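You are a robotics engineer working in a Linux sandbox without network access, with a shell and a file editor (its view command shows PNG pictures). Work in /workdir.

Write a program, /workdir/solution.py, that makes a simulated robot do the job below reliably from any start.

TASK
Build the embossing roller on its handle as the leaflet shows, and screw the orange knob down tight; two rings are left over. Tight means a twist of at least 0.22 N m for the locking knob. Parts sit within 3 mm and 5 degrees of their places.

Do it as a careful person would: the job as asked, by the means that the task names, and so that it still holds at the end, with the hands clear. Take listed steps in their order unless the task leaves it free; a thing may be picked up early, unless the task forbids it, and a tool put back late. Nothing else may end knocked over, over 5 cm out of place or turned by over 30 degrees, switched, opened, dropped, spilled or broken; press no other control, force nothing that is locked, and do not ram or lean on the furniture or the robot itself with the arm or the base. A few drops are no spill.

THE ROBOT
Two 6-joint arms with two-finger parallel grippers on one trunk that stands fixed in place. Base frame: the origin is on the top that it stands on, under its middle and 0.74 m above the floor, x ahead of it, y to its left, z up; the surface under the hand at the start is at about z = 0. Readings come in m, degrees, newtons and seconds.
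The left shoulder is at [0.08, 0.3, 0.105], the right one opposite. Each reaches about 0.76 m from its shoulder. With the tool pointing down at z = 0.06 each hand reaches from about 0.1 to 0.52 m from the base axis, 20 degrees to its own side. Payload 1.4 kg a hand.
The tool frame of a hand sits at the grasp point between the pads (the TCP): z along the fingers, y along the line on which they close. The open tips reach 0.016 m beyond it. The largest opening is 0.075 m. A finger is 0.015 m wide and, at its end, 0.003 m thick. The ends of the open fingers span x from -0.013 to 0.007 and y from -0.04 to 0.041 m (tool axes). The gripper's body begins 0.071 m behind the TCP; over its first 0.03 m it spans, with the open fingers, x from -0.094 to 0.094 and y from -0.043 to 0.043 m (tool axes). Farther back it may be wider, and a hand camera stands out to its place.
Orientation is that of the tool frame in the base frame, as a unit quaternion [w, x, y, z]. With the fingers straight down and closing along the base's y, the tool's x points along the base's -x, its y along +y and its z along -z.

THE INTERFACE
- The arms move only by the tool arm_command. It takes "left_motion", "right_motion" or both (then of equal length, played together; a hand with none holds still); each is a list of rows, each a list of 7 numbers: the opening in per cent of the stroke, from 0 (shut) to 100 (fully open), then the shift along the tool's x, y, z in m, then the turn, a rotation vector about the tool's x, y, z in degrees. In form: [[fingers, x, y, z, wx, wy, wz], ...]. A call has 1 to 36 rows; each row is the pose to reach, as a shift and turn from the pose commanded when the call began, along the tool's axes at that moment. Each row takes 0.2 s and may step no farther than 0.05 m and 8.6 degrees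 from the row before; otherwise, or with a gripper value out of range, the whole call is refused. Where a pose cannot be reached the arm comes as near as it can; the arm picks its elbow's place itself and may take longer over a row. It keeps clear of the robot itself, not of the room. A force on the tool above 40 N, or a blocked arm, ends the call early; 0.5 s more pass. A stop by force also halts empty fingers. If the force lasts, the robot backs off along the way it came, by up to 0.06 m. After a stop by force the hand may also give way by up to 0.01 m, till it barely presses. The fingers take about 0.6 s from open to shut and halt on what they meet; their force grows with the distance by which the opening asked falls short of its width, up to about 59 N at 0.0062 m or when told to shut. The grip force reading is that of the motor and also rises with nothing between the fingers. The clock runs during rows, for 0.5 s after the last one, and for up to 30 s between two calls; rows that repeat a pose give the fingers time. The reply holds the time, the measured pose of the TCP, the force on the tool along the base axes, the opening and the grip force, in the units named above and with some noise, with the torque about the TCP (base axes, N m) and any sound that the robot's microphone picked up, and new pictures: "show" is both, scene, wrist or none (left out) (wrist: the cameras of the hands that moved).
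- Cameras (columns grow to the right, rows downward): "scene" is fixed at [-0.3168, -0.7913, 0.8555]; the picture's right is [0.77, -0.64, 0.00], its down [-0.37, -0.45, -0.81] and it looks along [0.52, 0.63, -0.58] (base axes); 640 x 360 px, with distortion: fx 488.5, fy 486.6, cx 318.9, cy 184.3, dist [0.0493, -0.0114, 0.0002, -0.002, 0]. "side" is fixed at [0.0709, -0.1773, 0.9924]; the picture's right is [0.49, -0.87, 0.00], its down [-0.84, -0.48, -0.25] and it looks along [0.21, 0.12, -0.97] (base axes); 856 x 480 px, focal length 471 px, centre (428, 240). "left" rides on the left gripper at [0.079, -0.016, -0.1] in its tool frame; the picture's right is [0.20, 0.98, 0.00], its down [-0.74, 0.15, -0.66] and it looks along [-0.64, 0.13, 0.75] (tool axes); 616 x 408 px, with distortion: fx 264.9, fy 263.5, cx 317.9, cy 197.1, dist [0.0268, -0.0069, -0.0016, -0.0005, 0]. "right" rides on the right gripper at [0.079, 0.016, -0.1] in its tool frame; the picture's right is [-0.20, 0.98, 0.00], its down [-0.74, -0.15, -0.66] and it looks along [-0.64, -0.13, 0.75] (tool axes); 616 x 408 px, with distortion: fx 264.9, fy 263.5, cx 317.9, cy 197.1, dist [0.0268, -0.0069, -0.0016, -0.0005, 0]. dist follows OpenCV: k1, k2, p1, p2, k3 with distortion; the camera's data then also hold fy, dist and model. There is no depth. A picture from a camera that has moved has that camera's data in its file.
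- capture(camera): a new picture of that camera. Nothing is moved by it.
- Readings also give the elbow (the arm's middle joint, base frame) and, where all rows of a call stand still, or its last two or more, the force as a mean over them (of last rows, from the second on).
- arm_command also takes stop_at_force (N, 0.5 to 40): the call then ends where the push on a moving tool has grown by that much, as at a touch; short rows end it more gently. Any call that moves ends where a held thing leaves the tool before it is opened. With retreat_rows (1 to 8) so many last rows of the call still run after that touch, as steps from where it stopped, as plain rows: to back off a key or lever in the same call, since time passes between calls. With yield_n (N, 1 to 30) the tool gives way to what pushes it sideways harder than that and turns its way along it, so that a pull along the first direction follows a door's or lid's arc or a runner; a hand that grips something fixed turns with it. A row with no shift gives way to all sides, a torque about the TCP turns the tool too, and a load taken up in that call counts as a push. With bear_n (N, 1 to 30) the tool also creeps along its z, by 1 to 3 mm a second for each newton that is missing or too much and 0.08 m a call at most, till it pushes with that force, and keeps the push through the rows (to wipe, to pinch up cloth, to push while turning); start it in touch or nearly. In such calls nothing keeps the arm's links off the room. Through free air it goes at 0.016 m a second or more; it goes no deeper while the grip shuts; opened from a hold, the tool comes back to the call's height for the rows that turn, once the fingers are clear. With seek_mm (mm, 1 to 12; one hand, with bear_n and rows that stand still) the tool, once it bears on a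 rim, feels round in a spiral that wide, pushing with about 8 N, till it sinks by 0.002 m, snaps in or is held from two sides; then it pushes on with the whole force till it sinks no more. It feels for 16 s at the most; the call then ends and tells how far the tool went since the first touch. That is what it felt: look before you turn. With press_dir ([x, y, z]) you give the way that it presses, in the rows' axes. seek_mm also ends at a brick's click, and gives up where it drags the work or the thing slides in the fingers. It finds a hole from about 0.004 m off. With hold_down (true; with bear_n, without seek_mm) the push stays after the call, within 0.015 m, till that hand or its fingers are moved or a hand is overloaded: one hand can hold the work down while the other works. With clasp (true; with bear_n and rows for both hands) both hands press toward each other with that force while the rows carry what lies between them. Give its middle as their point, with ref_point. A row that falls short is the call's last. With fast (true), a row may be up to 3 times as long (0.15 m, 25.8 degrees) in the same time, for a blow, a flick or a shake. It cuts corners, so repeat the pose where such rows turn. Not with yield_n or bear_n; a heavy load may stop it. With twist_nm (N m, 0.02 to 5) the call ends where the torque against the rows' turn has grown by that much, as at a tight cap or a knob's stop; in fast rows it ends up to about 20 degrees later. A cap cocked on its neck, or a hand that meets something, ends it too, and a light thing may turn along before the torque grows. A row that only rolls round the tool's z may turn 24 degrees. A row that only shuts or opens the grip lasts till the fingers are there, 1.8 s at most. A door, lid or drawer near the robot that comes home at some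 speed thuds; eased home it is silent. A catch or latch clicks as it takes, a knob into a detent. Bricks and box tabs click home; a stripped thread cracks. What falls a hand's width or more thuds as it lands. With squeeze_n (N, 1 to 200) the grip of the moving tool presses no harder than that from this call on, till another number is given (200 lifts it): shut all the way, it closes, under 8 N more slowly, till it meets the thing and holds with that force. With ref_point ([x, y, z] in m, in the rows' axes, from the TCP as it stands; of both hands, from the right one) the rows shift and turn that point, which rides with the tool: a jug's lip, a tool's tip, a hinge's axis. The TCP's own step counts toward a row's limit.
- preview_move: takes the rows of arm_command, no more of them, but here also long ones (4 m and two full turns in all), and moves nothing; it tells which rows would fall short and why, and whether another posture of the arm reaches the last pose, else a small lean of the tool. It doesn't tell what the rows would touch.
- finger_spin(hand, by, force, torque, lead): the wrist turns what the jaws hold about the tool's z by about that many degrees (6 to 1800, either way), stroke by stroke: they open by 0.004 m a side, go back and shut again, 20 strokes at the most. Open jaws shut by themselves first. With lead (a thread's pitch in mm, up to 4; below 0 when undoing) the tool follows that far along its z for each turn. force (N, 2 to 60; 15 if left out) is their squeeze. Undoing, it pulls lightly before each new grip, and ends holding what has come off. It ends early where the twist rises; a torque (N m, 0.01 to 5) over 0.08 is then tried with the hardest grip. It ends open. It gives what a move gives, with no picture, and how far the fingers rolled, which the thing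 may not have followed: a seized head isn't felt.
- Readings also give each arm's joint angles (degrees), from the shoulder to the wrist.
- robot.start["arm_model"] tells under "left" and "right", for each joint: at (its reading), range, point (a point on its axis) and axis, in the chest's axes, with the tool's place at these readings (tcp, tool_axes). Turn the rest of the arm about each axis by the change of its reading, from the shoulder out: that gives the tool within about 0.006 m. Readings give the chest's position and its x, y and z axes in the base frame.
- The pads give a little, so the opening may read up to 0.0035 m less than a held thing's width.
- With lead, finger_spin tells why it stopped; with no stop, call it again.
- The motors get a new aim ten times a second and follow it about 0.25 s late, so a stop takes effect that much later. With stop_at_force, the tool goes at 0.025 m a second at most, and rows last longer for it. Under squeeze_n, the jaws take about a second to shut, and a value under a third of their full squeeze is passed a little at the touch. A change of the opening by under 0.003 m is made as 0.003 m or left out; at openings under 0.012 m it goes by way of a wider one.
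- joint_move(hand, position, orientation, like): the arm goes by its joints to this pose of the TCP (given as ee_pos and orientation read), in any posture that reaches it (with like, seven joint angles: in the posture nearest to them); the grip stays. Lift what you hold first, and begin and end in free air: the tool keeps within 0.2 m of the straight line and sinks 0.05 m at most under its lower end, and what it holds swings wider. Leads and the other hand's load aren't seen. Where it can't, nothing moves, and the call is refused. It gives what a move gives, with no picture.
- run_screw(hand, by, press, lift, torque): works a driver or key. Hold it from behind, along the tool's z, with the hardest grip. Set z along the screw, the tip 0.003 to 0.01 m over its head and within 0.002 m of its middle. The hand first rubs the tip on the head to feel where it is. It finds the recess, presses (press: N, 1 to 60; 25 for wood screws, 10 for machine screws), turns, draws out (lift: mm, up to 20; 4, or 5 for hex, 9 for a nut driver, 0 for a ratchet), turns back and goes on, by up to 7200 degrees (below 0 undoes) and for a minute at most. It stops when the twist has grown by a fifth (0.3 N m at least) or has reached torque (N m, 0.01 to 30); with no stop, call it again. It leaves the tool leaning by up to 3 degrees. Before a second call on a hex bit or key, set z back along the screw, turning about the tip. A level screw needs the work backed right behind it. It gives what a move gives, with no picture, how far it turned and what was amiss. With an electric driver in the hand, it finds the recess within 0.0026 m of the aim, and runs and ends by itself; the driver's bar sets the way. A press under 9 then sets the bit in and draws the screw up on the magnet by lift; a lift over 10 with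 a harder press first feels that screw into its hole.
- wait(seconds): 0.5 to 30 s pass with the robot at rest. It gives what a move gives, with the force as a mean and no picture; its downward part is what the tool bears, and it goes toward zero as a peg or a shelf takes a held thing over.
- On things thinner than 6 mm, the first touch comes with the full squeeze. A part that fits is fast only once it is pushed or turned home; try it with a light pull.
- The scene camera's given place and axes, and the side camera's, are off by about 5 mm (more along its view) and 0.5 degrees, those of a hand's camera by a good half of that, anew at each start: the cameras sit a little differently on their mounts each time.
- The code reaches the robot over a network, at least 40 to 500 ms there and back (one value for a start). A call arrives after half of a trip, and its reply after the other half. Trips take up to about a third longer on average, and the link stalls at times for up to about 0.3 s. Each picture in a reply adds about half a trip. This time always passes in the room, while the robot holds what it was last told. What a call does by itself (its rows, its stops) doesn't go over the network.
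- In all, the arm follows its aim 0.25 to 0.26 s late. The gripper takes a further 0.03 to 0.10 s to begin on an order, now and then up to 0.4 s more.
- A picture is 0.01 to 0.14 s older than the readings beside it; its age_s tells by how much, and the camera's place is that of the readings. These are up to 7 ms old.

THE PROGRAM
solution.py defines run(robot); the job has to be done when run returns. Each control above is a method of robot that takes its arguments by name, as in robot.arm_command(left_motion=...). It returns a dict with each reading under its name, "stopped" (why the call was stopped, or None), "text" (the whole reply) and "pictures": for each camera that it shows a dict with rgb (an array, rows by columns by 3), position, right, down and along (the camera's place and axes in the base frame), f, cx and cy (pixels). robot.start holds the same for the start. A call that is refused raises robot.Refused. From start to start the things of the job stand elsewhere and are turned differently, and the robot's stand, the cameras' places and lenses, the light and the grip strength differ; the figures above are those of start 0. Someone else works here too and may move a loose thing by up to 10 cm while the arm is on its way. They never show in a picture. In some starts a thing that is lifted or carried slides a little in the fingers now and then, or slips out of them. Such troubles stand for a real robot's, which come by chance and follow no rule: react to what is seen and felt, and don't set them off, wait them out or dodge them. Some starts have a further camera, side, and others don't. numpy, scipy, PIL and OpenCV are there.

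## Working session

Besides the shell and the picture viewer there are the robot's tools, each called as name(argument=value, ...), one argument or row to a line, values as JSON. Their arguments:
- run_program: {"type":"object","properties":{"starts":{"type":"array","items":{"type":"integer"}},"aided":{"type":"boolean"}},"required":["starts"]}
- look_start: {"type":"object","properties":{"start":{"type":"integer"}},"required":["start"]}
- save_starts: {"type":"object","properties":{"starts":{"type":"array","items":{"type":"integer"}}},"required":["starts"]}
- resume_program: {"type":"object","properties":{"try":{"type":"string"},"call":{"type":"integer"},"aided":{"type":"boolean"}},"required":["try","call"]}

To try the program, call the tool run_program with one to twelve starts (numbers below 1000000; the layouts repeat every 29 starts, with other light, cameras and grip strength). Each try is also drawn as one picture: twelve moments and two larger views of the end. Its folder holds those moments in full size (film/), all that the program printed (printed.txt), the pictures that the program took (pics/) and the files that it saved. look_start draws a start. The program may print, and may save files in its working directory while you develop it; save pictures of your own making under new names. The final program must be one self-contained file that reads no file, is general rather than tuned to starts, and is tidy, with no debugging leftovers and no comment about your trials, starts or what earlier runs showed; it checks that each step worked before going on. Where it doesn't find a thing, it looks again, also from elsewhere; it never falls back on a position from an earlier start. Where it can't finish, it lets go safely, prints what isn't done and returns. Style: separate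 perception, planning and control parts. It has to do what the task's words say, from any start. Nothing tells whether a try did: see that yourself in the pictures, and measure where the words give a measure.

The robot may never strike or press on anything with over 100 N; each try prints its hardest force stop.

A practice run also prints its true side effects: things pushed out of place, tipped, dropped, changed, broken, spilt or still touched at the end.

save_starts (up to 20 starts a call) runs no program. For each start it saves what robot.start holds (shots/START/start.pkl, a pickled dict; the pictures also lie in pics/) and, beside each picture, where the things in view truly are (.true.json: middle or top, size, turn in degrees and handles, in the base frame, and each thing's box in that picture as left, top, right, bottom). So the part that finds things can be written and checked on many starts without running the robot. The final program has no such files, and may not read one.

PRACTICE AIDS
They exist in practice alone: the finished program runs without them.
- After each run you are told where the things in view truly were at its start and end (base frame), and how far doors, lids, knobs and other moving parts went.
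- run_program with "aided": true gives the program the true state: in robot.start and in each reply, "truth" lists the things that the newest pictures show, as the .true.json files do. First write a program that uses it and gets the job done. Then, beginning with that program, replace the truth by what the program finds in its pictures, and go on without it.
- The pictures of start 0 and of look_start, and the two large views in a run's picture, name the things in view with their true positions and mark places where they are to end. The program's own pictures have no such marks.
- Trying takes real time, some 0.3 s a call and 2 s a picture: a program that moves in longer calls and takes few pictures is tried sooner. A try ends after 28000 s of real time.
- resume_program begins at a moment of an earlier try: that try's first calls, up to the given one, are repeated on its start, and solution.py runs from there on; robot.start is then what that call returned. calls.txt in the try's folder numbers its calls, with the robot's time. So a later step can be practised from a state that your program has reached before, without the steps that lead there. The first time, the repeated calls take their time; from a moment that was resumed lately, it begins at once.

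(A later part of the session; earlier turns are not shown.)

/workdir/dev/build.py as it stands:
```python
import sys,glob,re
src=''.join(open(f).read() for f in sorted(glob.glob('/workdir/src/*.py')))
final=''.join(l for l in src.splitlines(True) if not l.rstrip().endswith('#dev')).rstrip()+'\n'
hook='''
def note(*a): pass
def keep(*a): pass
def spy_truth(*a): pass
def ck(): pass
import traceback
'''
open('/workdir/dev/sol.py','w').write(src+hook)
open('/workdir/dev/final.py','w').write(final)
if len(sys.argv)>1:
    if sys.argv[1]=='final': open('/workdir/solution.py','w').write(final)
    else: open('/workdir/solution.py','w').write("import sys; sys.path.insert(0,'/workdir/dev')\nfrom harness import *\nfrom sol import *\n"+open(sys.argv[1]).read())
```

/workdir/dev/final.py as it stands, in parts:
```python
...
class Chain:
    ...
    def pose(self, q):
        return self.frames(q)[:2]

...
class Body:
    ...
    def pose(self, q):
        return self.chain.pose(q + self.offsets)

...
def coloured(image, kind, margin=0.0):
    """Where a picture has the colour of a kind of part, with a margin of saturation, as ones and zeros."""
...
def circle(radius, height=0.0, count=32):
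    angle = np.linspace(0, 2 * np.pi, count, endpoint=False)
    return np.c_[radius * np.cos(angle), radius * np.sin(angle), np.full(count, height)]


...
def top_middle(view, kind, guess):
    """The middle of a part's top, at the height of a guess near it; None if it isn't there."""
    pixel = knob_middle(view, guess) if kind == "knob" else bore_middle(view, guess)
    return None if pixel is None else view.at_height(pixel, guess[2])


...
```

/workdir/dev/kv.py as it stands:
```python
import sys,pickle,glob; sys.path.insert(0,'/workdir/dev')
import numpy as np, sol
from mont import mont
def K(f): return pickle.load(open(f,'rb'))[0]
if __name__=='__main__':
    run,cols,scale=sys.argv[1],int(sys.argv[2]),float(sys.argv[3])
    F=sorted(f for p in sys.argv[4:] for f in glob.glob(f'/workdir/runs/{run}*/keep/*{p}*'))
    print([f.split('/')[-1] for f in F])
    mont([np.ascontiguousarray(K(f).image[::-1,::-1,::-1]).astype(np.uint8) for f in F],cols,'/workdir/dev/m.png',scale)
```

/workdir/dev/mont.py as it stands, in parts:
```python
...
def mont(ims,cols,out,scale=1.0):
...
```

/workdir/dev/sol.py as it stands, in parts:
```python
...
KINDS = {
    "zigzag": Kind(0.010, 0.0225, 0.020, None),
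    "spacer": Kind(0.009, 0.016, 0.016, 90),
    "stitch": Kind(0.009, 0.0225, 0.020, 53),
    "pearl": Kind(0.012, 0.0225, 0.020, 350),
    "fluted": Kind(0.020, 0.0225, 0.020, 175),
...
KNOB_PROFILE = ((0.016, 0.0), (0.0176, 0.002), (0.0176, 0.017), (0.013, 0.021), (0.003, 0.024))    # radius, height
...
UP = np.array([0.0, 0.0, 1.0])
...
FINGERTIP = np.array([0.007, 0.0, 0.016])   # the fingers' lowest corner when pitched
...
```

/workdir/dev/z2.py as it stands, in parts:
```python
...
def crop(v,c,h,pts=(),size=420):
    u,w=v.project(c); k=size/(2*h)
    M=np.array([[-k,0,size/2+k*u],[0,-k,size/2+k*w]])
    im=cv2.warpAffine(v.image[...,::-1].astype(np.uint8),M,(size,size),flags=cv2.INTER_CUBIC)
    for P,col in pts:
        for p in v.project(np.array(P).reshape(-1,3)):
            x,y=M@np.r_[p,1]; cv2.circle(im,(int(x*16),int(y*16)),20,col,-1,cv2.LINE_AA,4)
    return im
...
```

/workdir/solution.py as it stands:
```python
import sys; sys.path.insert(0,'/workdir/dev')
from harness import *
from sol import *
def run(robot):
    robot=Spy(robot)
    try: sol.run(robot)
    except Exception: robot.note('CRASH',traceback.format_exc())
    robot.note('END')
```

```bash
cd /workdir; sed -n 1,250p src/50_job*
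```

```text
# ======================================================================== the job

SURVEY = ((0, 0.2, 0.14, -3), (35, 0.2, 0.14, -3), (70, 0.2, 0.14, -3), (70, 0.3, 0.19, 12),
          (40, 0.3, 0.19, 12), (10, 0.3, 0.19, 12), (42, 0.3, 0.24, 30), (45, 0.2, 0.2, 25))
WIDER_SURVEY = ((95, 0.22, 0.16, 0), (88, 0.4, 0.2, 28), (20, 0.42, 0.2, 30), (-30, 0.32, 0.19, 15), (-35, 0.22, 0.16, 0))
GAP = 0.012             # between a part and the rod's tip while they are lined up
KNOB_SEATED = 0.0123    # the knob's gap is wider than this only while it stands on the rod's tip
KNOB_DOWN = 0.0035      # and narrower than this once it bears on the rings
TIGHT = 0.55            # N m as read, for a true twist of about twice the least that is asked


@dataclass
class Hold:
    """A part in a hand."""
    arm: Arm
    kind: str
    pitch: float
    width: float
    top: np.ndarray     # the middle of the part's top, in tool axes

    def foot(self):
        position, axes = self.arm.pose
        return position + axes @ self.top - KINDS[self.kind].height * UP

    @property
    def lost(self):
        return self.arm.width < self.width - 0.012

    def sound(self, view):
        """Whether the part still sits in the fingers as it was taken."""
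        position, axes = self.arm.pose
        expected = position + axes @ self.top
        seen = None if self.lost else top_middle(view, self.kind, expected)
        note("slid", seen is not None and np.linalg.norm(np.cross(seen - expected, unit(expected - view.position))) * 1e3, self.arm.width)  #dev
        return seen is not None and np.linalg.norm(np.cross(seen - expected, unit(expected - view.position))) < 0.0018


class Job:
    def __init__(self, robot):
        self.arms = [Arm(robot, Body(robot.start, side)) for side in SIDES]
        self.table = Table([arm.body for arm in self.arms])
        self.hold = None

    def arm_of(self, body):
        return next(arm for arm in self.arms if arm.body is body)

    def other(self, arm):
        return next(other for other in self.arms if other is not arm)

    # ------------------------------------------------------------ getting about

    def travel(self, arm, goal):
        if goal is None:
            raise Unfinished(f"the {arm.side} hand can't reach that far")
        for _ in range(3):
            route = self.table.route(arm.body, arm.q, goal, max(arm.opening, 0.045), self.other(arm).spheres(), 0.07)
            if not arm.move(route) or np.abs(arm.q - goal).max() < 3:
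                return
        raise Unfinished(f"the {arm.side} arm is held up on its way")

    def park(self, arm):
        goal = arm.body.polar(*PARKED)
        if np.abs(arm.q - goal).max() > 5:
            self.travel(arm, goal)

    def rise(self, arm, height=HOVER):
        arm.slide(arm.pose[0] + height * UP)

    def withdraw(self, arm):
        position, axes = arm.pose
        arm.slide(position - 0.07 * unit(axes[:, 2] * [1, 1, 0]) + 0.01 * UP)

    # ------------------------------------------------------------------ looking

    def survey(self):
        """Look the table over with both hands: it calibrates the arms and charts the rod and the parts."""
        views = []
        for arm in self.arms:
            for pose in SURVEY:
                arm.move([arm.body.polar(*pose)])
                views.append(arm.look())
            arm.move([arm.body.polar(*PARKED)])
        tips = {arm.side: find_fingertips([view for view in views if view.body is arm.body]) for arm in self.arms}
        calibrate(self.table.bodies, views, tips)
        keep("survey", views)  #dev
        self.table.rod = find_rod(views)
        if self.table.rod is None:
            raise Unfinished("the handle's rod is not to be seen")
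        self.chart(views)

    def sightings(self, view):
        return [s for s in find_parts(view) if s.point[0] < self.table.rod[0] + LEAFLET_GAP]

    def chart(self, views):
        groups = gather([s for view in views for s in self.sightings(view)], 0.02)
        self.table.parts = [Part(group[0].kind, group[0].point[:2]) for group in groups]
        note("parts", [(p.kind, p.place.round(3).tolist()) for p in self.table.parts])  #dev

    def look_round(self):
        views = []
        for arm in self.arms:
            self.park(self.other(arm))
            for pose in SURVEY + WIDER_SURVEY:
                goal = arm.body.polar(*pose)
                if goal is not None and self.table.clearance(arm.body, goal, STROKE, other=self.other(arm).spheres()) > ROOM:
                    arm.opening = STROKE
                    self.travel(arm, goal)
                    views.append(arm.look())
        keep("round", views)  #dev
        self.chart(views)

    def notice(self, view, wanted, floor):
        """Bring the chart up to date with a picture; True if the wanted part is in it."""
        seen = False
        for sighting in self.sightings(view):
            if sighting.steepness < 0.4:
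                continue
            place = view.at_height(sighting.pixel, floor + KINDS[sighting.kind].height)[:2]
            known = [part for part in self.table.parts
                     if part.kind == sighting.kind and np.linalg.norm(part.place - place) < 0.03]
            if not known:
                note("new part", sighting.kind, place)  #dev
                self.table.parts.append(Part(sighting.kind, place))
            elif wanted in known:
                wanted.place, seen = place, True
        return seen

    # ------------------------------------------------------- taking and setting

    def approach(self, arm, part, grasp):
        """Bring the open hand over a part; False if the part is gone or the grasp no longer fits."""
        self.park(self.other(arm))
        arm.opening = opening_for(part.kind)
        self.travel(arm, grasp.posture(part.place, HOVER))
        planned, view = part.place, arm.look()
        keep("hover_" + part.kind, view)  #dev
        if not self.notice(view, part, arm.floor):
            note("NOT SEEN")  #dev
            self.table.parts.remove(part)
            return False
        ends = [grasp.posture(part.place, lift) for lift in (0, HOVER)]
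        note("seen", (part.place - planned) * 1e3)  #dev
        return (np.linalg.norm(part.place - planned) < 0.015 and ends[0] is not None and ends[1] is not None
                and self.table.clearance(arm.body, np.linspace(*ends, 4), arm.opening, part).min() > -0.006)

    def between_fingers(self, arm, kind, place):
        """The middle of a part's top while the fingertips rest on the table; None if it isn't there."""
        view = arm.look()
        keep("low_" + kind, view)  #dev
        position, axes = arm.pose
        level = (position + axes @ FINGERTIP)[2] + KINDS[kind].height
        seen = [s.view.at_height(s.pixel, level) for s in find_parts(view) if s.kind == kind]
        guess = min([point for point in seen if np.linalg.norm(point[:2] - place) < 0.02],
                    key=lambda point: np.linalg.norm(point[:2] - place), default=np.r_[place, level])
        return top_middle(view, kind, guess)

    def straddle(self, arm, part, grasp):
        """Set the open fingers down on the table on both sides of a part; False if that fails."""
        low = grasp.position(part.place, arm.floor + 0.014)
        arm.slide(low + 0.005 * UP, grasp.axes)
        arm.settle(low)
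        for _ in range(4):
            above = arm.aim
            arm.sink(0.035, 0.003)
            arm.relax()
            position, axes = arm.pose
            height = (position + axes @ FINGERTIP)[2]
            arm.floor = np.clip((arm.floor + height) / 2, -0.006, 0.006)
            top = self.between_fingers(arm, part.kind, part.place)
            if top is None:
                note("NOT BETWEEN FINGERS")  #dev
                return False
            part.place = top[:2]
            miss = grasp.position(part.place)[:2] - position[:2]
            note("touch z", height * 1e3, "miss", miss @ turn([0, 0, grasp.heading])[:2, :2] * 1e3)  #dev
            if np.all(np.abs(miss @ turn([0, 0, grasp.heading])[:2, :2]) < [0.003, 0.005]):
                return True
            arm.send(np.linspace(arm.aim, above, 4)[1:])
            arm.correct(np.r_[0.9 * miss, 0])
        return False

    def pick(self, part, grasp):
        """Take a part from the table; False if it has to be looked for or planned anew."""
        arm, kind = self.arm_of(grasp.body), part.kind
        note("pick", kind, part.place, arm.side, grasp.heading - arm.body.chain.heading(part.place), grasp.pitch, grasp.cost)  #dev
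        if not self.approach(arm, part, grasp):
            return False
        if self.straddle(arm, part, grasp):
            width = arm.grip(0, squeeze_n=40)
            position, axes = arm.pose
            middle = (position + axes @ FINGERTIP)[:2]
            ahead = turn([0, 0, grasp.heading])[:2, 0]
            top = self.between_fingers(arm, kind, middle + ahead * (ahead @ (part.place - middle)))
            note("width", width, "ahead", top is not None and (top[:2] - middle) @ ahead * 1e3)  #dev
            if top is not None and abs(width - 2 * KINDS[kind].radius + 0.001) < 0.004:
                position, axes = arm.pose
                self.hold = Hold(arm, kind, grasp.pitch, width, axes.T @ (top - position))
                self.table.parts.remove(part)
            else:
                arm.grip(opening_for(kind))
        self.rise(arm)
        return self.hold is not None

    def set_down(self):
        """Put the held part in an open place; if it has fallen, find out where it lies."""
        hold, arm = self.hold, self.hold.arm
        if not hold.lost:
            part, grasp = self.table.free_spot(arm.body, hold.pitch, hold.kind)
            note("set down", part)  #dev
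            self.park(self.other(arm))
            self.travel(arm, grasp.posture(part.place, HOVER))
        if hold.lost:
            note("LOST", hold.kind)  #dev
            self.hold = None
            self.look_round()
            return
        arm.slide(grasp.position(part.place, arm.floor + 0.016), grasp.axes)
        arm.sink(0.03, 0.003)
        arm.relax()
        arm.grip(opening_for(hold.kind))
        self.hold = None
        self.table.parts.append(part)
        self.rise(arm)

    def bring_out(self, part, grasp):
        """Move a part that can't go straight onto the rod to an open place."""
        if grasp is None:
            raise Unfinished(f"the {part.kind} lies where no hand can take it")
        if self.pick(part, grasp):
            self.set_down()

    def free_the_back(self):
        """Bring out the parts that the growing roller would hem in."""
        built = Table(self.table.bodies)
        built.rod, built.stack = self.table.rod, LEAFLET_ORDER
        for _ in range(8):
            built.parts = self.table.parts
            near = [part for part in built.parts if part.kind != "rope" and np.linalg.norm(part.place - built.rod) < 0.13]
            hemmed = [part for part in near if (grasp := built.grasp_for_rod(part)) is None or grasp.cost > 2.5]
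            options = [(part, grasp) for part in hemmed if (grasp := self.table.any_grasp(part))]
            if not options:
                return
            self.bring_out(*min(options, key=lambda option: option[1].cost))

    def fetch(self, kind):
        """Take a part of this kind in a grasp that can bring it onto the rod."""
        for _ in range(10):
            parts = [part for part in self.table.parts if part.kind == kind]
            if not parts:
                self.look_round()
```

```bash
cd /workdir; sed -n 250,470p src/50_job*
```

```text
                self.look_round()
                continue
            direct = [(grasp.cost, part, grasp, self.pick) for part in parts if (grasp := self.table.grasp_for_rod(part))]
            relayed = [(grasp.cost + 2, part, grasp, self.bring_out) for part in parts if (grasp := self.table.any_grasp(part))]
            if not direct + relayed:
                raise Unfinished(f"the {kind} lies where no hand can take it")
            _, part, grasp, take = min(direct + relayed, key=lambda option: option[0])
            take(part, grasp)
            if self.hold:
                return
        raise Unfinished(f"no {kind} could be taken from the table")

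    # ------------------------------------------------------------- onto the rod

    def over_rod(self):
        """Bring the held part over the rod and the other hand's camera to its side; False if it has slid."""
        arm, helper, rod = self.hold.arm, self.other(self.hold.arm), self.table.rod
        grasp = Grasp(arm.body, arm.body.chain.heading(rod), self.hold.pitch, 0.0)
        self.travel(arm, grasp.posture(rod, ROD_TOP + 0.025))
        view = arm.look()
        keep("high_" + self.hold.kind, (view, self.hold.top))  #dev
        if not self.hold.sound(view):
            return False
        watch = Grasp(helper.body, grasp.heading + np.sign(arm.body.chain.base[1]) * 90, 30, 0.0)
        helper.opening = STROKE
        self.travel(helper, watch.posture(rod - 0.14 * turn([0, 0, watch.heading])[:2, 0], 0.18))
        arm.slide(grasp.position(rod, ROD_TOP + GAP + 0.003), grasp.axes, pace=0.01)
        arm.correct(np.zeros(3))
        return True

    def misalignment(self):
        """The shift that brings the held part's bore over the rod's tip; None if the part has slid."""
        hold, arm, tip = self.hold, self.hold.arm, np.r_[self.table.rod, ROD_TOP]
        own, side = arm.look(), self.other(arm).look()
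        keep("own_" + hold.kind, (own, side, hold.top, hold.width, tip, self.table.stack_top))  #dev
        if not hold.sound(own):
            return None
        foot = hold.foot()
        rod_seen = [rod_offset(view, tip, self.table.stack_top + 0.003) for view in (own, side)]
        part_seen = knob_offset(side, foot) if hold.kind == "knob" else finger_offset(side, *arm.pose, hold.width)
        across = [facing(view, tip) for view in (own, side)]
        misses = [(tip - foot) @ direction for direction in across]
        if rod_seen[0] is not None:
            misses[0] += rod_seen[0] @ across[0]
        if rod_seen[1] is not None and part_seen is not None:
            misses[1] += (rod_seen[1] - part_seen) @ across[1]
        shift = np.linalg.solve([*across, UP], [*misses, ROD_TOP + GAP - foot[2]])
        note("shift", shift * 1e3, "true", spy_truth(hold.kind))  #dev
        return shift

    def lower(self):
        """Lower the held part over the rod's tip; True if it has gone on."""
        arm = self.hold.arm
        arm.send(np.linspace(arm.aim, arm.shifted(arm.aim, -UP * (self.hold.foot()[2] - ROD_TOP - 0.005)), 4)[1:])
        if self.hold.kind != "knob":
            return not arm.sink(self.hold.foot()[2] - ROD_TOP + 0.012, 0.006)
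        arm.sink(self.hold.foot()[2] - ROD_TOP + 0.018, 0.006)
        view = self.other(arm).look()
        keep("gap", view)  #dev
        gap = knob_gap(view, np.r_[self.table.rod, self.table.stack_top])
        note("knob gap", gap, spy_truth("knob"))  #dev
        return gap is not None and gap < KNOB_SEATED

    def seat(self):
        """Centre the held part on the rod and lower it; False if it has slid or won't go on."""
        if not self.over_rod():
            return False
        arm = self.hold.arm
        ahead = turn([0, 0, arm.body.chain.heading(self.table.rod)])[:, 0]
        first = 0.0 if self.hold.kind == "knob" else -0.001     # rings sit a little farther out than they look
        for trial in first + np.array([0, -0.0025, 0.0025, -0.005, 0.005]):
            for _ in range(6):
                shift = self.misalignment()
                if shift is None:
                    return False
                shift += trial * ahead
                if np.linalg.norm(shift[:2]) < 0.0012 and abs(shift[2]) < 0.004:
                    break
                arm.correct(0.85 * shift)
            start = arm.aim
            if self.lower():
                return True
            note("BLOCKED", self.hold.foot())  #dev
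            arm.send(np.linspace(arm.aim, start, 5)[1:])
            arm.correct(np.zeros(3))
        return False

    def put_back(self):
        note("NOT SEATED", "lost" if self.hold.lost else "slid")  #dev
        self.rise(self.hold.arm, 0.012)
        self.set_down()

    def slip_on(self):
        """Carry the seated ring down the rod and let it go."""
        hold, arm = self.hold, self.hold.arm
        drop = hold.foot()[2] - max(self.table.stack_top + 0.003, ROD_TOP - 0.07)
        if drop > 0:
            arm.send([arm.shifted(arm.aim, -UP * depth) for depth in np.linspace(0, drop, int(drop / 0.004) + 2)[1:]])
        arm.grip(opening_for(hold.kind))
        self.hold = None
        self.withdraw(arm)

    def is_mounted(self, arm, kind):
        rod, heading = self.table.rod, arm.body.chain.heading(self.table.rod)
        goal = Grasp(arm.body, heading, 30, 0.0).posture(rod - 0.07 * turn([0, 0, heading])[:2, 0],
                                                         max(self.table.stack_top, 0.13) + 0.01)
        if np.linalg.norm(arm.body.pose(goal)[0] - arm.pose[0]) > 0.02:
            self.park(self.other(arm))
            self.travel(arm, goal)
        view = arm.look()
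        keep("after_" + kind, view)  #dev
        return ring_on_rod(view, kind, np.r_[rod, self.table.stack_top])

    def mount(self, kind):
        for _ in range(6):
            self.fetch(kind)
            hold = self.hold
            seated = self.seat()
            if seated:
                self.slip_on()
            else:
                self.put_back()
            if self.is_mounted(hold.arm, kind):
                self.table.stack.append(kind)
                note("MOUNTED", kind, spy_truth(kind))  #dev
                return
            if seated:
                self.look_round()
        raise Unfinished(f"the {kind} ring would not go onto the rod")

    # ----------------------------------------------------------------- the knob

    def tighten(self, arm, postures):
        """Turn the knob on in small steps with the hardest grip; True once the twist is there."""
        arm.grip(0, squeeze_n=200)
        firm = 0
        for before, posture in zip(postures, postures[1:]):
            arm.send([posture + arm.lead(10 * (posture - before))] * 3)
            firm += arm.twist > 0.7 * TIGHT
            note("tighten", arm.twist)  #dev
            if arm.twist > TIGHT or firm > 5:
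                return True
        return False

    def screw_down(self):
        """Turn the seated knob in strokes about the rod until it is tight."""
        hold, arm = self.hold, self.hold.arm
        self.park(self.other(arm))
        foot = hold.foot()
        turning, start = self.table.sweep(arm.body, foot[:2], foot[2] - 0.004, hold.pitch)
        returning = np.array([arm.shifted(posture, 0.003 * UP) for posture in turning[::-1]])
        note("sweep", len(turning), start)  #dev
        arm.follow(turning[start:])
        self.hold, snug = None, False
        for _ in range(int(9 * 360 / (2.5 * (len(turning) - 1)))):
            arm.grip(opening_for("knob"))
            at = min(np.linalg.norm(returning - arm.q, axis=1).argmin(), len(returning) - 2)
            arm.swing(returning[at:])
            if snug and self.tighten(arm, turning):
                break
            if not snug:
                if abs(arm.grip(0, squeeze_n=40) - hold.width) > 0.004:
                    raise Unfinished("the knob is not on the rod any more")
                snug = bool(arm.swing(turning, twist_nm=0.2)) or arm.twist > 0.22
            else:
                snug = False
            note("stroke", snug, arm.twist, arm.width)  #dev
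        else:
            raise Unfinished("the knob turns without getting tight")
        arm.relax()
        arm.grip(opening_for("knob"))
        self.withdraw(arm)
        view = arm.look()
        keep("gap", view)  #dev
        gap = knob_gap(view, np.r_[self.table.rod, self.table.stack_top])
        note("final gap", gap, spy_truth("knob"))  #dev
        if gap is None or gap > KNOB_DOWN:
            raise Unfinished("the knob is tight, but it is not seen to be down on the rings")

    def lock(self):
        for _ in range(6):
            self.fetch("knob")
            if self.seat():
                self.screw_down()
                return
            self.put_back()
        raise Unfinished("the knob would not go onto the rod")

    # ------------------------------------------------------------------- in all

    def build(self):
        self.survey()
        ck()  #dev
        self.free_the_back()
        for kind in LEAFLET_ORDER:
            self.mount(kind)
            ck()  #dev
        self.lock()

    def stand_clear(self):
        """Put down what is held, and take the open hands away."""
        if self.hold and not self.hold.lost:
            self.put_back()
        for arm in self.arms:
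            arm.grip(STROKE if arm.opening else 0.06)
            if self.table.rod is not None:
                self.park(arm)


def run(robot):
    job = Job(robot)
    spy.job = job  #dev
    try:
        job.build()
        print("The roller is built and its knob is tight.")
    except (Unfinished, robot.Refused) as reason:
        note("UNFINISHED", traceback.format_exc())  #dev
        left = [*LEAFLET_ORDER[len(job.table.stack):], "knob"]
        print(f"Stopped: {reason}. Not done: {', '.join(left)}.")
    with suppress(Unfinished, robot.Refused):
        job.stand_clear()
```

```bash
cd /workdir; for s in 50 67 86; do echo "=== $s"; tail -45 runs/021_start$s/dev.txt | cut -c1-220; done
```

```text
=== 50
[42 t112] sink 5.833 1.815 [ 4.2 -2.8  0.4]
[43 t114] sink 8.75 1.622 [ 4.9 -3.7 -0.6]
[44 t115] sink 11.67 3.019 [ 4.3 -3.3  1.8]
[46 t117] touch z 4.554 miss [-1.7385  0.4998]
[48 t120] width 0.0461 ahead 2.298
[48 t120] UNFINISHED Traceback (most recent call last):
  File "/workdir/dev/sol.py", line 1397, in run
    job.build()
    ~~~~~~~~~^^
  File "/workdir/dev/sol.py", line 1377, in build
    self.free_the_back()
    ~~~~~~~~~~~~~~~~~~^^
  File "/workdir/dev/sol.py", line 1177, in free_the_back
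    self.bring_out(*min(options, key=lambda option: option[1].cost))
    ~~~~~~~~~~~~~~^^^^^^^^^^^^^^^^^^^^^^^^^^^^^^^^^^^^^^^^^^^^^^^^^^
  File "/workdir/dev/sol.py", line 1163, in bring_out
    if self.pick(part, grasp):
       ~~~~~~~~~^^^^^^^^^^^^^
  File "/workdir/dev/sol.py", line 1135, in pick
    self.rise(arm)
    ~~~~~~~~~^^^^^
  File "/workdir/dev/sol.py", line 1001, in rise
    arm.slide(arm.pose[0] + height * UP)
    ~~~~~~~~~^^^^^^^^^^^^^^^^^^^^^^^^^^^
  File "/workdir/dev/sol.py", line 879, in slide
    self.follow(self.line(position, axes), pace)
                ~~~~~~~~~^^^^^^^^^^^^^^^^
  File "/workdir/dev/sol.py", line 875, in line
    raise Unfinished(f"the {self.side} hand can't reach that far")
sol.Unfinished: the left hand can't reach that far

[48 t120] NOT SEATED slid
[49 t123] slide left err [-1.383   0.4338  0.9201] F [-3.2  2.6 -1.3]
[49 t123] set down Part(kind='fluted', place=array([0.3222, 0.1664]))
[50 t127] move left err [-0.1409 -1.309  -1.9615] [ 0.16  0.56 -0.17  0.01 -0.15 -0.  ]
[51 t129] slide left err [-1.3467  0.3803 -2.5863] F [ 0.8 -0.8  1.8]
[52 t131] sink 3 1.069 [-0.3  0.2  0.5]
[53 t132] sink 6 1.938 [-0.1 -0.8 -0.1]
[54 t133] sink 9 1.531 [-0.3 -0.3  1.1]
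[55 t134] sink 12 1.224 [-0.2 -0.2  0.4]
[56 t136] sink 15 2.901 [ 0.3 -1.   5. ]
[57 t137] sink 18 5.598 [-0.4 -1.1  6.1]
[60 t142] slide left err [-2.5871  0.4567 -3.1178] F [-0.5  0.9 -2. ]
[63 t149] move left err [-3.9787 -0.9775 -2.007 ] [ 0.18 -0.45  0.78  0.25  0.44 -0.3 ]
[63 t149] END
=== 67
[73 t166] sink 14.58 2.075 [0.5 0.8 3.8]
[74 t167] sink 17.5 4.579 [-0.4  0.7  6.6]
[76 t168] touch z 2.888 miss [-5.3321  0.6617]
[79 t174] sink 2.917 0.04059 [-0.3 -0.6  0.9]
[80 t175] sink 5.833 -0.8177 [-0.9  0.9  1.3]
[81 t176] sink 8.75 -0.9257 [-0.7  0.4  1.6]
[82 t177] sink 11.67 0.8867 [0.4 0.1 2.5]
[83 t178] sink 14.58 3.501 [0.6 1.5 3.8]
[85 t180] touch z 3.558 miss [-0.6998 -0.2512]
[87 t183] width 0.045 ahead -0.07855
[88 t186] slide left err [-0.265   1.9299 -6.9021] F [-0.5  0.  -2.5]
[89 t191] move left err [-0.4645  1.2304 -0.194 ] [-0.22 -1.03  1.84 -0.99 -0.59 -0.44]
[90 t192] slid 0.2718 0.045
[90 t192] UNFINISHED Traceback (most recent call last):
  File "/workdir/dev/sol.py", line 1397, in run
    job.build()
    ~~~~~~~~~^^
  File "/workdir/dev/sol.py", line 1379, in build
    self.mount(kind)
    ~~~~~~~~~~^^^^^^
  File "/workdir/dev/sol.py", line 1301, in mount
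    seated = self.seat()
  File "/workdir/dev/sol.py", line 1249, in seat
    if not self.over_rod():
           ~~~~~~~~~~~~~^^
  File "/workdir/dev/sol.py", line 1209, in over_rod
    self.travel(helper, watch.posture(rod - 0.14 * turn([0, 0, watch.heading])[:2, 0], 0.18))
    ~~~~~~~~~~~^^^^^^^^^^^^^^^^^^^^^^^^^^^^^^^^^^^^^^^^^^^^^^^^^^^^^^^^^^^^^^^^^^^^^^^^^^^^^^
  File "/workdir/dev/sol.py", line 990, in travel
    route = self.table.route(arm.body, arm.q, goal, max(arm.opening, 0.045), self.other(arm).spheres(), 0.07)
  File "/workdir/dev/sol.py", line 695, in route
    raise Unfinished(f"no free way for the {body.side} arm")
sol.Unfinished: no free way for the right arm

[90 t192] NOT SEATED slid
[91 t196] slide left err [ 4.5849 -6.8235  4.0039] F [-2.5  3.3 -3.3]
[91 t196] set down Part(kind='zigzag', place=array([ 0.159 , -0.1904]))
[92 t200] move left err [  0.7394   1.3882 -20.2639] [-0.13  2.4   0.08 -0.25 -0.13 -0.25]
[93 t202] slide left err [ 0.497   0.6402 -7.9729] F [ 0.7 -4.3 -0.5]
[94 t203] sink 3 -0.03667 [ 1.5 -4.5  0. ]
[95 t204] sink 6 2.763 [ 0.6 -3.6  1. ]
[96 t205] sink 9 5.454 [ 1.5 -3.6  1.8]
[99 t210] slide left err [ 1.6051  0.7093 -2.1591] F [-0.2  0.8 -1.7]
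[103 t222] move left err [5.2729 0.6248 0.6748] [ 0.34  0.86 -0.81 -0.3  -0.15 -0.25]
[103 t222] END
=== 86
[76 t178] move left err [ 1.5555 -0.5375 -2.7639] [-0.25  0.5   0.13 -0.44  0.14  0.45]
[77 t179] seen [ 3.1074 -4.2524]
[78 t181] slide left err [ 0.0344  0.301  -0.3129] F [-0.3 -0.5  1.8]
[79 t184] settle [-0.5528  0.4164 -3.3077]
[80 t186] sink 2.917 -0.1739 [-1.   0.1  1.8]
[81 t187] sink 5.833 -0.1946 [-0.7 -1.2  1.9]
[82 t188] sink 8.75 0.4822 [ 0.1 -0.2  0.8]
[83 t189] sink 11.67 -0.01236 [-0.1  0.1  1.4]
[84 t190] sink 14.58 1.39 [0.3 1.5 6.3]
[85 t191] sink 17.5 4.102 [0.2 1.8 7. ]
[87 t194] touch z 4.968 miss [-7.2967 -0.0937]
[90 t200] sink 2.917 0.05143 [-0.2  0.3  1.3]
[91 t201] sink 5.833 -0.8437 [-1.1  0.5  1.3]
[92 t202] sink 8.75 -1.49 [-1.1 -0.7  1.9]
[93 t203] sink 11.67 -1.34 [-0.9 -1.   1.2]
[94 t204] sink 14.58 1.14 [-1.   0.9  5.3]
[95 t205] sink 17.5 3.755 [-0.4  1.5  8.3]
[97 t207] touch z 5.076 miss [-1.23    0.8243]
[99 t210] width 0.0314 ahead -0.7695
[100 t213] slide left err [ 0.2753 -0.8791 -0.7229] F [-0.3  0.2 -2.6]
[101 t218] move left err [-1.597  -0.4153  1.4659] [ 0.09 -0.81  1.14 -0.72 -0.36 -0.25]
[102 t219] slid 0.6856 0.0314
[102 t219] UNFINISHED Traceback (most recent call last):
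  File "/workdir/dev/sol.py", line 1397, in run
    job.build()
    ~~~~~~~~~^^
  File "/workdir/dev/sol.py", line 1379, in build
    self.mount(kind)
    ~~~~~~~~~~^^^^^^
  File "/workdir/dev/sol.py", line 1301, in mount
    seated = self.seat()
  File "/workdir/dev/sol.py", line 1249, in seat
    if not self.over_rod():
           ~~~~~~~~~~~~~^^
  File "/workdir/dev/sol.py", line 1209, in over_rod
    self.travel(helper, watch.posture(rod - 0.14 * turn([0, 0, watch.heading])[:2, 0], 0.18))
    ~~~~~~~~~~~^^^^^^^^^^^^^^^^^^^^^^^^^^^^^^^^^^^^^^^^^^^^^^^^^^^^^^^^^^^^^^^^^^^^^^^^^^^^^^
  File "/workdir/dev/sol.py", line 990, in travel
    route = self.table.route(arm.body, arm.q, goal, max(arm.opening, 0.045), self.other(arm).spheres(), 0.07)
  File "/workdir/dev/sol.py", line 695, in route
    raise Unfinished(f"no free way for the {body.side} arm")
sol.Unfinished: no free way for the right arm

[102 t219] NOT SEATED slid
[102 t219] END
```

```bash
cd /workdir; for s in 61 85; do echo "=== $s"; grep -n -A60 'pick knob' runs/021_start$s/dev.txt | grep -v 'sink\|settle' | head -50 | cut -c1-200; done; echo == 78; tail -40 runs/021_start78/dev.txt | cut -c1-200
```

```text
=== 61
471:[459 t978] pick knob [ 0.0822 -0.0917] left -20 30 0.4601
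472-[460 t984] move right err [ 2.0195 -0.929  -0.3793] [ 0.01  0.79 -0.57  0.17 -0.01 -0.08]
473-[461 t988] move left err [ 0.2052  0.4452 -1.5654] [-0.03  0.28 -0.08  0.16  0.07  0.25]
474-[462 t990] seen [-2.6898 -7.7817]
475-[463 t992] slide left err [-0.4657  0.5297 -0.3521] F [ 1.2 -0.1  1.3]
482-[471 t1006] touch z 10.06 miss [-7.6221  1.6587]
488-[480 t1020] touch z 9.771 miss [0.1581 0.2408]
489-[482 t1024] width 0.0348 ahead -2.335
490-[483 t1027] slide left err [ 0.4984 -1.0121 -1.3116] F [-0.9  1.3 -2.2]
491-[484 t1033] move left err [-0.2113  2.232   3.1272] [-0.11 -0.4  -0.08  0.21  0.07 -0.46]
492-[485 t1034] slid 2.377 0.0348
493-[485 t1034] NOT SEATED slid
494-[486 t1036] slide left err [ 4.1356 -3.664   3.7153] F [-2.5  2.1 -2.6]
495-[486 t1036] set down Part(kind='knob', place=array([0.2783, 0.0443]))
496-[487 t1042] move left err [ 0.2417  1.1113 -2.8362] [-0.09  0.25  0.33 -0.3   0.16  0.14]
497-[488 t1044] slide left err [-1.549   0.7839 -3.1203] F [-0.3 -0.1  2.3]
504-[497 t1058] slide left err [ 1.3664 -1.6354  2.1416] F [ 0.3  1.  -1.4]
505:[497 t1058] pick knob [0.2783 0.0443] left 0 30 0.004887
506-[498 t1060] move left err [0.6163 0.5254 0.1758] [-0.14  0.18 -0.3   0.36 -0.02 -0.06]
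507-[499 t1062] seen [-1.4929  2.1544]
508-[500 t1064] slide left err [-0.1765 -0.0254 -1.7898] F [-0.4 -0.5  2. ]
518-[511 t1080] touch z 5.038 miss [-0.4886  0.7104]
519-[513 t1084] width 0.0349 ahead 0.04876
520-[514 t1086] slide left err [ 1.2884 -0.8484  0.6465] F [-1.1 -0.2 -2.5]
521-[515 t1091] move left err [0.0582 0.0341 0.929 ] [-0.04 -0.05 -0.11  0.01 -0.12 -0.16]
522-[516 t1092] slid 1.114 0.0349
523-[517 t1097] move right err [-0.8771  0.243   1.0457] [ 0.16 -0.08 -0.18  0.22  0.05  0.08]
524-[518 t1100] slide left err [-0.6556 -1.0284 -5.7222] F [ 4.3 -2.9  3.1]
525-[521 t1105] slid 2.377 0.0349
526-[521 t1105] NOT SEATED slid
527-[522 t1107] slide left err [-0.1779  0.0814 -0.5828] F [-3.7  2.2 -3.5]
528-[522 t1107] set down Part(kind='knob', place=array([0.2783, 0.0443]))
529-[523 t1114] move right err [ 0.2325 -0.4924 -1.0211] [ 0.17  0.36 -0.07  0.09  0.22 -0.49]
530-[524 t1119] move left err [-1.4863  0.5637 -3.4287] [0.18 0.46 0.14 0.1  0.27 0.64]
531-[525 t1121] slide left err [-0.3685  0.5827 -1.552 ] F [-1.1  0.1  1.8]
539-[535 t1136] slide left err [ 0.7839 -0.1308  1.9513] F [-0.2  0.9 -2.6]
540:[535 t1136] pick knob [0.2783 0.0443] left 0 30 0.004887
541-[536 t1139] move left err [-0.2795 -0.2768 -0.4409] [-0.03  0.05  0.05 -0.08 -0.22 -0.06]
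542-[537 t1140] seen [ 0.9067 -2.1626]
543-[538 t1142] slide left err [-0.729   0.263  -0.3451] F [ 0.6 -0.1  1.6]
552-[548 t1159] touch z 5.008 miss [-0.9872  2.256 ]
553-[550 t1163] width 0.0348 ahead -0.8996
554-[551 t1166] slide left err [-0.0896  0.0705  0.0484] F [ 0.8  0.7 -2.4]
555-[552 t1171] move left err [1.1236 0.549  1.7034] [-0.13  0.46 -1.2   0.61  0.08  0.04]
556-[553 t1172] slid 1.221 0.0347
557-[554 t1178] move right err [-0.724  -0.9243 -0.4788] [-0.17 -0.18  0.23  0.05 -0.23 -0.12]
558-[555 t1180] slide left err [ 0.4338 -1.0429 -5.5322] F [ 3.4 -3.4  2.1]
559-[558 t1186] slid 2.133 0.0347
560-[558 t1186] NOT SEATED slid
561-[559 t1188] slide left err [-1.1586  0.6836  0.2223] F [-3.6  2.4 -3.9]
=== 85
461:[458 t871] pick knob [0.2282 0.0235] left 0 28 0.01749
462-[459 t878] move right err [-3.8615 -2.1446 -1.1167] [ 0.05 -0.05  0.25  0.42  1.49  0.72]
463-[460 t881] move left err [ 2.6531 -0.6383  0.5732] [-0.38  0.23 -0.29 -0.14 -0.09 -0.06]
464-[461 t882] seen [ 2.7241 -2.8051]
465-[462 t885] slide left err [-0.2482 -1.5101  1.313 ] F [0.4 0.1 1. ]
474-[472 t899] touch z 2.691 miss [-5.5414 -1.833 ]
481-[482 t912] touch z 2.679 miss [-2.3132 -0.5635]
482-[484 t915] width 0.0348 ahead -0.1472
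483-[485 t917] slide left err [ 0.883  -0.7733 -1.4392] F [ 0.  -0.6 -2.4]
484-[486 t922] move left err [1.5181 1.5934 2.4283] [-0.24 -0.18 -0.26  0.02  0.15 -0.27]
485-[487 t923] slid 1.868 0.0348
486-[487 t923] NOT SEATED slid
487-[488 t925] slide left err [ 0.3505 -0.979   1.5134] F [-2.7  2.  -4.1]
488-[488 t925] set down Part(kind='knob', place=array([0.2323, 0.108 ]))
489-[489 t930] move left err [ 1.0254 -0.0876 -0.315 ] [-0.04  0.59 -0.44  0.27  0.25  0.23]
490-[490 t932] slide left err [-0.031  -0.3542 -1.843 ] F [ 0.1 -0.4  1.4]
497-[499 t943] slide left err [ 2.5968 -1.0776  1.1477] F [ 0.7  1.4 -2.3]
498:[499 t943] pick knob [0.2323 0.108 ] left 0 28 0.2121
499-[500 t946] move left err [ 0.71   -1.9648  0.0181] [ 0.25  0.43 -0.27 -0.2   0.16  0.13]
500-[501 t947] seen [ 2.1372 -4.2361]
501-[502 t950] slide left err [ 1.0013 -1.1004 -1.4067] F [-0.4  0.4  1.5]
510-[512 t962] touch z 2.376 miss [-4.9096  3.0968]
519-[524 t977] touch z 2.275 miss [-1.0302  0.5417]
520-[526 t980] width 0.0348 ahead 1.748
521-[527 t983] slide left err [ 1.1842 -1.2042  0.0925] F [ 0.4  0.3 -2.2]
522-[528 t988] move left err [ 1.4015 -1.4481  2.2499] [-0.03  0.59 -1.24  0.49 -0.16 -0.17]
523-[529 t988] slid 1.826 0.0348
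524-[529 t988] NOT SEATED slid
525-[530 t990] slide left err [-1.4847 -0.2428  0.5779] F [-1.1  2.7 -4.2]
526-[530 t990] set down Part(kind='knob', place=array([0.2323, 0.108 ]))
527-[531 t996] move left err [ 0.6106 -1.4781  0.0163] [ 0.35  0.41 -0.28 -0.08  0.49  0.54]
528-[532 t998] slide left err [ 0.6182 -1.0517 -1.3618] F [-0.8 -0.5  1.5]
535-[541 t1009] slide left err [ 1.1271  0.2841 -1.4136] F [ 0.6  0.3 -2.1]
536:[541 t1009] pick knob [0.2323 0.108 ] left 0 28 0.2121
537-[542 t1012] move left err [ 0.5662 -2.5639  0.5322] [ 0.53  0.03  0.03 -0.6   0.47  0.33]
538-[543 t1012] seen [ 3.0514 -3.9371]
539-[544 t1015] slide left err [ 1.4682 -1.1993 -0.5099] F [-0.4 -0.4  1.6]
548-[554 t1029] touch z 2.345 miss [-4.2999  1.1211]
555-[564 t1042] touch z 2.318 miss [-1.9515  0.3562]
556-[566 t1045] width 0.0348 ahead 0.9258
557-[567 t1048] slide left err [ 0.1417 -0.6201 -1.7434] F [ 0.   0.6 -2.8]
558-[568 t1053] move left err [ 1.0965 -0.4953  0.6747] [-0.04  0.15 -0.3  -0.04  0.15  0.43]
559-[569 t1054] slid 1.958 0.0348
560-[569 t1054] NOT SEATED slid
561-[570 t1056] slide left err [-1.0654 -0.8187  0.4631] F [-2.6  2.3 -3.9]
562-[570 t1056] set down Part(kind='knob', place=array([0.2323, 0.108 ]))
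563-[571 t1061] move left err [-0.1864 -1.5901 -0.3896] [ 0.47  0.15  0.03 -0.32  0.45  0.53]
564-[572 t1063] slide left err [ 0.7436  0.6289 -2.2093] F [-0.8 -1.3  1.6]
571-[581 t1074] slide left err [ 0.7831  1.1641 -1.586 ] F [ 0.6  0.5 -1.6]
572:[581 t1074] pick knob [0.2323 0.108 ] left 0 28 0.2121
== 78
[489 t870] sink 8.396 3.688 [1.3 2.8 3.7]
[490 t870] sink 11.19 6.358 [1.7 2.8 3.4]
[491 t871] fit_outline 0.7748 -0.001985 0.004614
[491 t871] seam 0.9986 0.001727
[491 t871] knob gap 0.009886 ([([0.385, -0.011, 0.208], 0, -139.0)], [([0.385, -0.011, 0.103], 0, -90.0)])
[492 t876] move left err [-0.9127 -0.1303 -1.8515] [ 0.07  0.01  0.4  -0.06  0.25  0.25]
[492 t876] sweep 47 23
[497 t895] stroke False 0.03 0.0349
[501 t910] stroke False 0.09 0.0349
[505 t924] stroke False 0.04 0.0349
[509 t938] stroke False 0.07 0.0346
[513 t953] stroke False 0.08 0.0346
[517 t968] stroke False 0.06 0.0346
[521 t983] stroke False 0.05 0.0339
[525 t998] stroke False 0.05 0.0339
[529 t1013] stroke False 0.06 0.0339
[533 t1028] stroke False 0.05 0.0346
[537 t1042] stroke False 0.06 0.0346
[541 t1058] stroke False 0.06 0.0349
[545 t1073] stroke False 0.05 0.031
[549 t1088] stroke False 0.09 0.0336
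[553 t1103] stroke False 0.05 0.0317
[557 t1118] stroke False 0.09 0.0339
[561 t1133] stroke False 0.05 0.0317
[564 t1142] UNFINISHED Traceback (most recent call last):
  File "/workdir/dev/sol.py", line 1397, in run
    job.build()
    ~~~~~~~~~^^
  File "/workdir/dev/sol.py", line 1381, in build
    self.lock()
    ~~~~~~~~~^^
  File "/workdir/dev/sol.py", line 1367, in lock
    self.screw_down()
    ~~~~~~~~~~~~~~~^^
  File "/workdir/dev/sol.py", line 1346, in screw_down
    raise Unfinished("the knob is not on the rod any more")
sol.Unfinished: the knob is not on the rod any more

[566 t1151] move right err [ 1.9174 -0.3362  0.5936] [ 0.01  0.52 -0.56  0.14 -0.27 -0.42]
[567 t1152] END
```

```bash
cd /workdir/dev; python3 build.py; cat z6.py z2.py mont.py; ls ../runs/021_start61/keep | grep knob; grep -h 'slid ' ../runs/021*/dev.txt | awk '{print $4}' | sort -n | tail -40 | tr '\n' ' '
```

```text
from z2 import *
def ownside(f):
    (own,side,top,w,tip,st),T=pickle.load(open(f,'rb')); kind=f.split('_')[-1][:-4]
    p,R=own.body.pose(own.q); c=p+R@top; out=[]
    for v in (own,side):
        r=rod_offset(v,tip,st+.003); a=facing(v,tip); pts=[([c],(255,0,255))]
        if r is not None: pts.append(([tip+r+s*a*.0046-UP*z for s in (-1,1) for z in (0,.007,.015)],(0,0,255)))
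        if v is side:
            e=finger_offset(v,p,R,w); s=np.sign((v.position-p)@R[:,1])*(w/2+.002)
            if e is not None: pts.append(([p+e+R@[x,s,z] for x,z in [[-0.0255, -0.008], [-0.004, 0.016], [0.007, 0.016], [0.007, 0.003]]],(0,255,0)))
        out.append(crop(v,tip,90 if v is own else 60,pts))
    return out
if __name__=='__main__':
    F=sorted(glob.glob('/workdir/runs/'+sys.argv[1])); F=[F[int(i)] for i in sys.argv[2:]]; print(F)
    mont(sum((ownside(f) for f in F),[]),4,'m.png')
from kv import *
from sol import *
import cv2
sol.note=print
def crop(v,c,h,pts=(),size=420):
    u,w=v.project(c); k=size/(2*h)
    M=np.array([[-k,0,size/2+k*u],[0,-k,size/2+k*w]])
    im=cv2.warpAffine(v.image[...,::-1].astype(np.uint8),M,(size,size),flags=cv2.INTER_CUBIC)
    for P,col in pts:
        for p in v.project(np.array(P).reshape(-1,3)):
            x,y=M@np.r_[p,1]; cv2.circle(im,(int(x*16),int(y*16)),20,col,-1,cv2.LINE_AA,4)
    return im
if __name__=='__main__':
  F=sorted(glob.glob('/workdir/runs/010*/keep/*_o[wb]*'))+sorted(glob.glob('/workdir/runs/011*/keep/*_o[wb]*'))[:3]
  tip=np.array([0.3912,-0.0067,ROD_TOP]); out=[]
  for f in F:
    v=K(f); d=rod_offset(v,tip,0.09); a=facing(v,tip); pts=[]
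    if d is not None: pts.append(([tip+d+s*a*.005-UP*z for s in (-1,1) for z in (0,.007,.015,.022)],(0,0,255)))
    if 'own' in f: own=v
    else:
        p,R=own.body.pose(own.q); w=.0316 if '0073' in f else .045
        e=finger_offset(v,p,R,w); s=np.sign((v.position-p)@R[:,1])*(w/2+.002)
        pts.append(([p+e+R@[x,s,z] for x,z in [[-0.019, -0.008], [-0.003, 0.016], [0.007, 0.016], [0.007, 0.003]]],(0,255,0)))
    out.append(crop(v,tip if '011' not in f or '0053' in f else tip-UP*.05,60 if 'own' in f else 45,pts))
  mont(out,4,'/workdir/dev/m.png')
import sys,cv2,numpy as np
def mont(ims,cols,out,scale=1.0):
    ims=[cv2.imread(i) if isinstance(i,str) else i for i in ims]
    if scale!=1: ims=[cv2.resize(i,None,fx=scale,fy=scale,interpolation=cv2.INTER_AREA if scale<1 else cv2.INTER_CUBIC) for i in ims]
    h=max(i.shape[0] for i in ims); w=max(i.shape[1] for i in ims)
    rows=(len(ims)+cols-1)//cols
    M=np.zeros((rows*h,cols*w,3),np.uint8)
    for k,i in enumerate(ims):
        r,c=divmod(k,cols); M[r*h:r*h+i.shape[0],c*w:c*w+i.shape[1]]=i
    cv2.imwrite(out,M)
if __name__=='__main__':
    mont(sys.argv[4:],int(sys.argv[2]),sys.argv[1],float(sys.argv[3]))
0462_hover_knob.pkl
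0471_low_knob.pkl
0480_low_knob.pkl
0482_low_knob.pkl
0485_high_knob.pkl
0499_hover_knob.pkl
0511_low_knob.pkl
0513_low_knob.pkl
0516_high_knob.pkl
0521_own_knob.pkl
0537_hover_knob.pkl
0548_low_knob.pkl
0550_low_knob.pkl
0553_high_knob.pkl
0558_own_knob.pkl
0574_hover_knob.pkl
0586_low_knob.pkl
0588_low_knob.pkl
0591_high_knob.pkl
0606_hover_knob.pkl
0617_low_knob.pkl
0619_low_knob.pkl
0622_high_knob.pkl
0637_hover_knob.pkl
0648_low_knob.pkl
0658_low_knob.pkl
0660_low_knob.pkl
0663_high_knob.pkl
1.275 1.29 1.292 1.296 1.297 1.297 1.316 1.325 1.329 1.337 1.351 1.359 1.365 1.369 1.372 1.386 1.399 1.401 1.447 1.478 1.519 1.559 1.566 1.57 1.583 1.606 1.815 1.826 1.864 1.868 1.895 1.956 1.958 1.978 2.019 2.133 2.191 2.284 2.377 2.377 
```

```bash
cd /workdir/dev; cat > z9.py <<'E'
from z2 import *
out=[]
for d,ns in (('021_start61',('0513_low','0516_high','0521_own','0558_own')),('021_start85',('0484_low','0487_high','0526_low','0529_high'))):
  for n in ns:
    f=f'/workdir/runs/{d}/keep/{n}_knob.pkl'; o=K(f); v=o if not isinstance(o,tuple) else o[0]
    p,R=v.body.pose(v.q)
    if isinstance(o,tuple): top=o[1] if len(o)==2 else o[2]; c=p+R@top
    else: c=p+R@FINGERTIP+UP*.024
    s=top_middle(v,'knob',c)
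    surface = np.concatenate([circle(radius, height - KINDS["knob"].height) for radius, height in KNOB_PROFILE])
    im=crop(v,c,90,[([c],(255,0,255)),([s],(0,255,0)),(s+surface,(255,0,0))])
    out.append(im)
    m=v.image.copy(); v.image=np.stack([coloured(m,'knob')*255,(m.max(-1)<70)*255.,m[...,0]*0],-1); out.append(crop(v,c,90))
mont(out,4,'m.png',.8)
E
python3 z9.py
```

```text
(no output)
```

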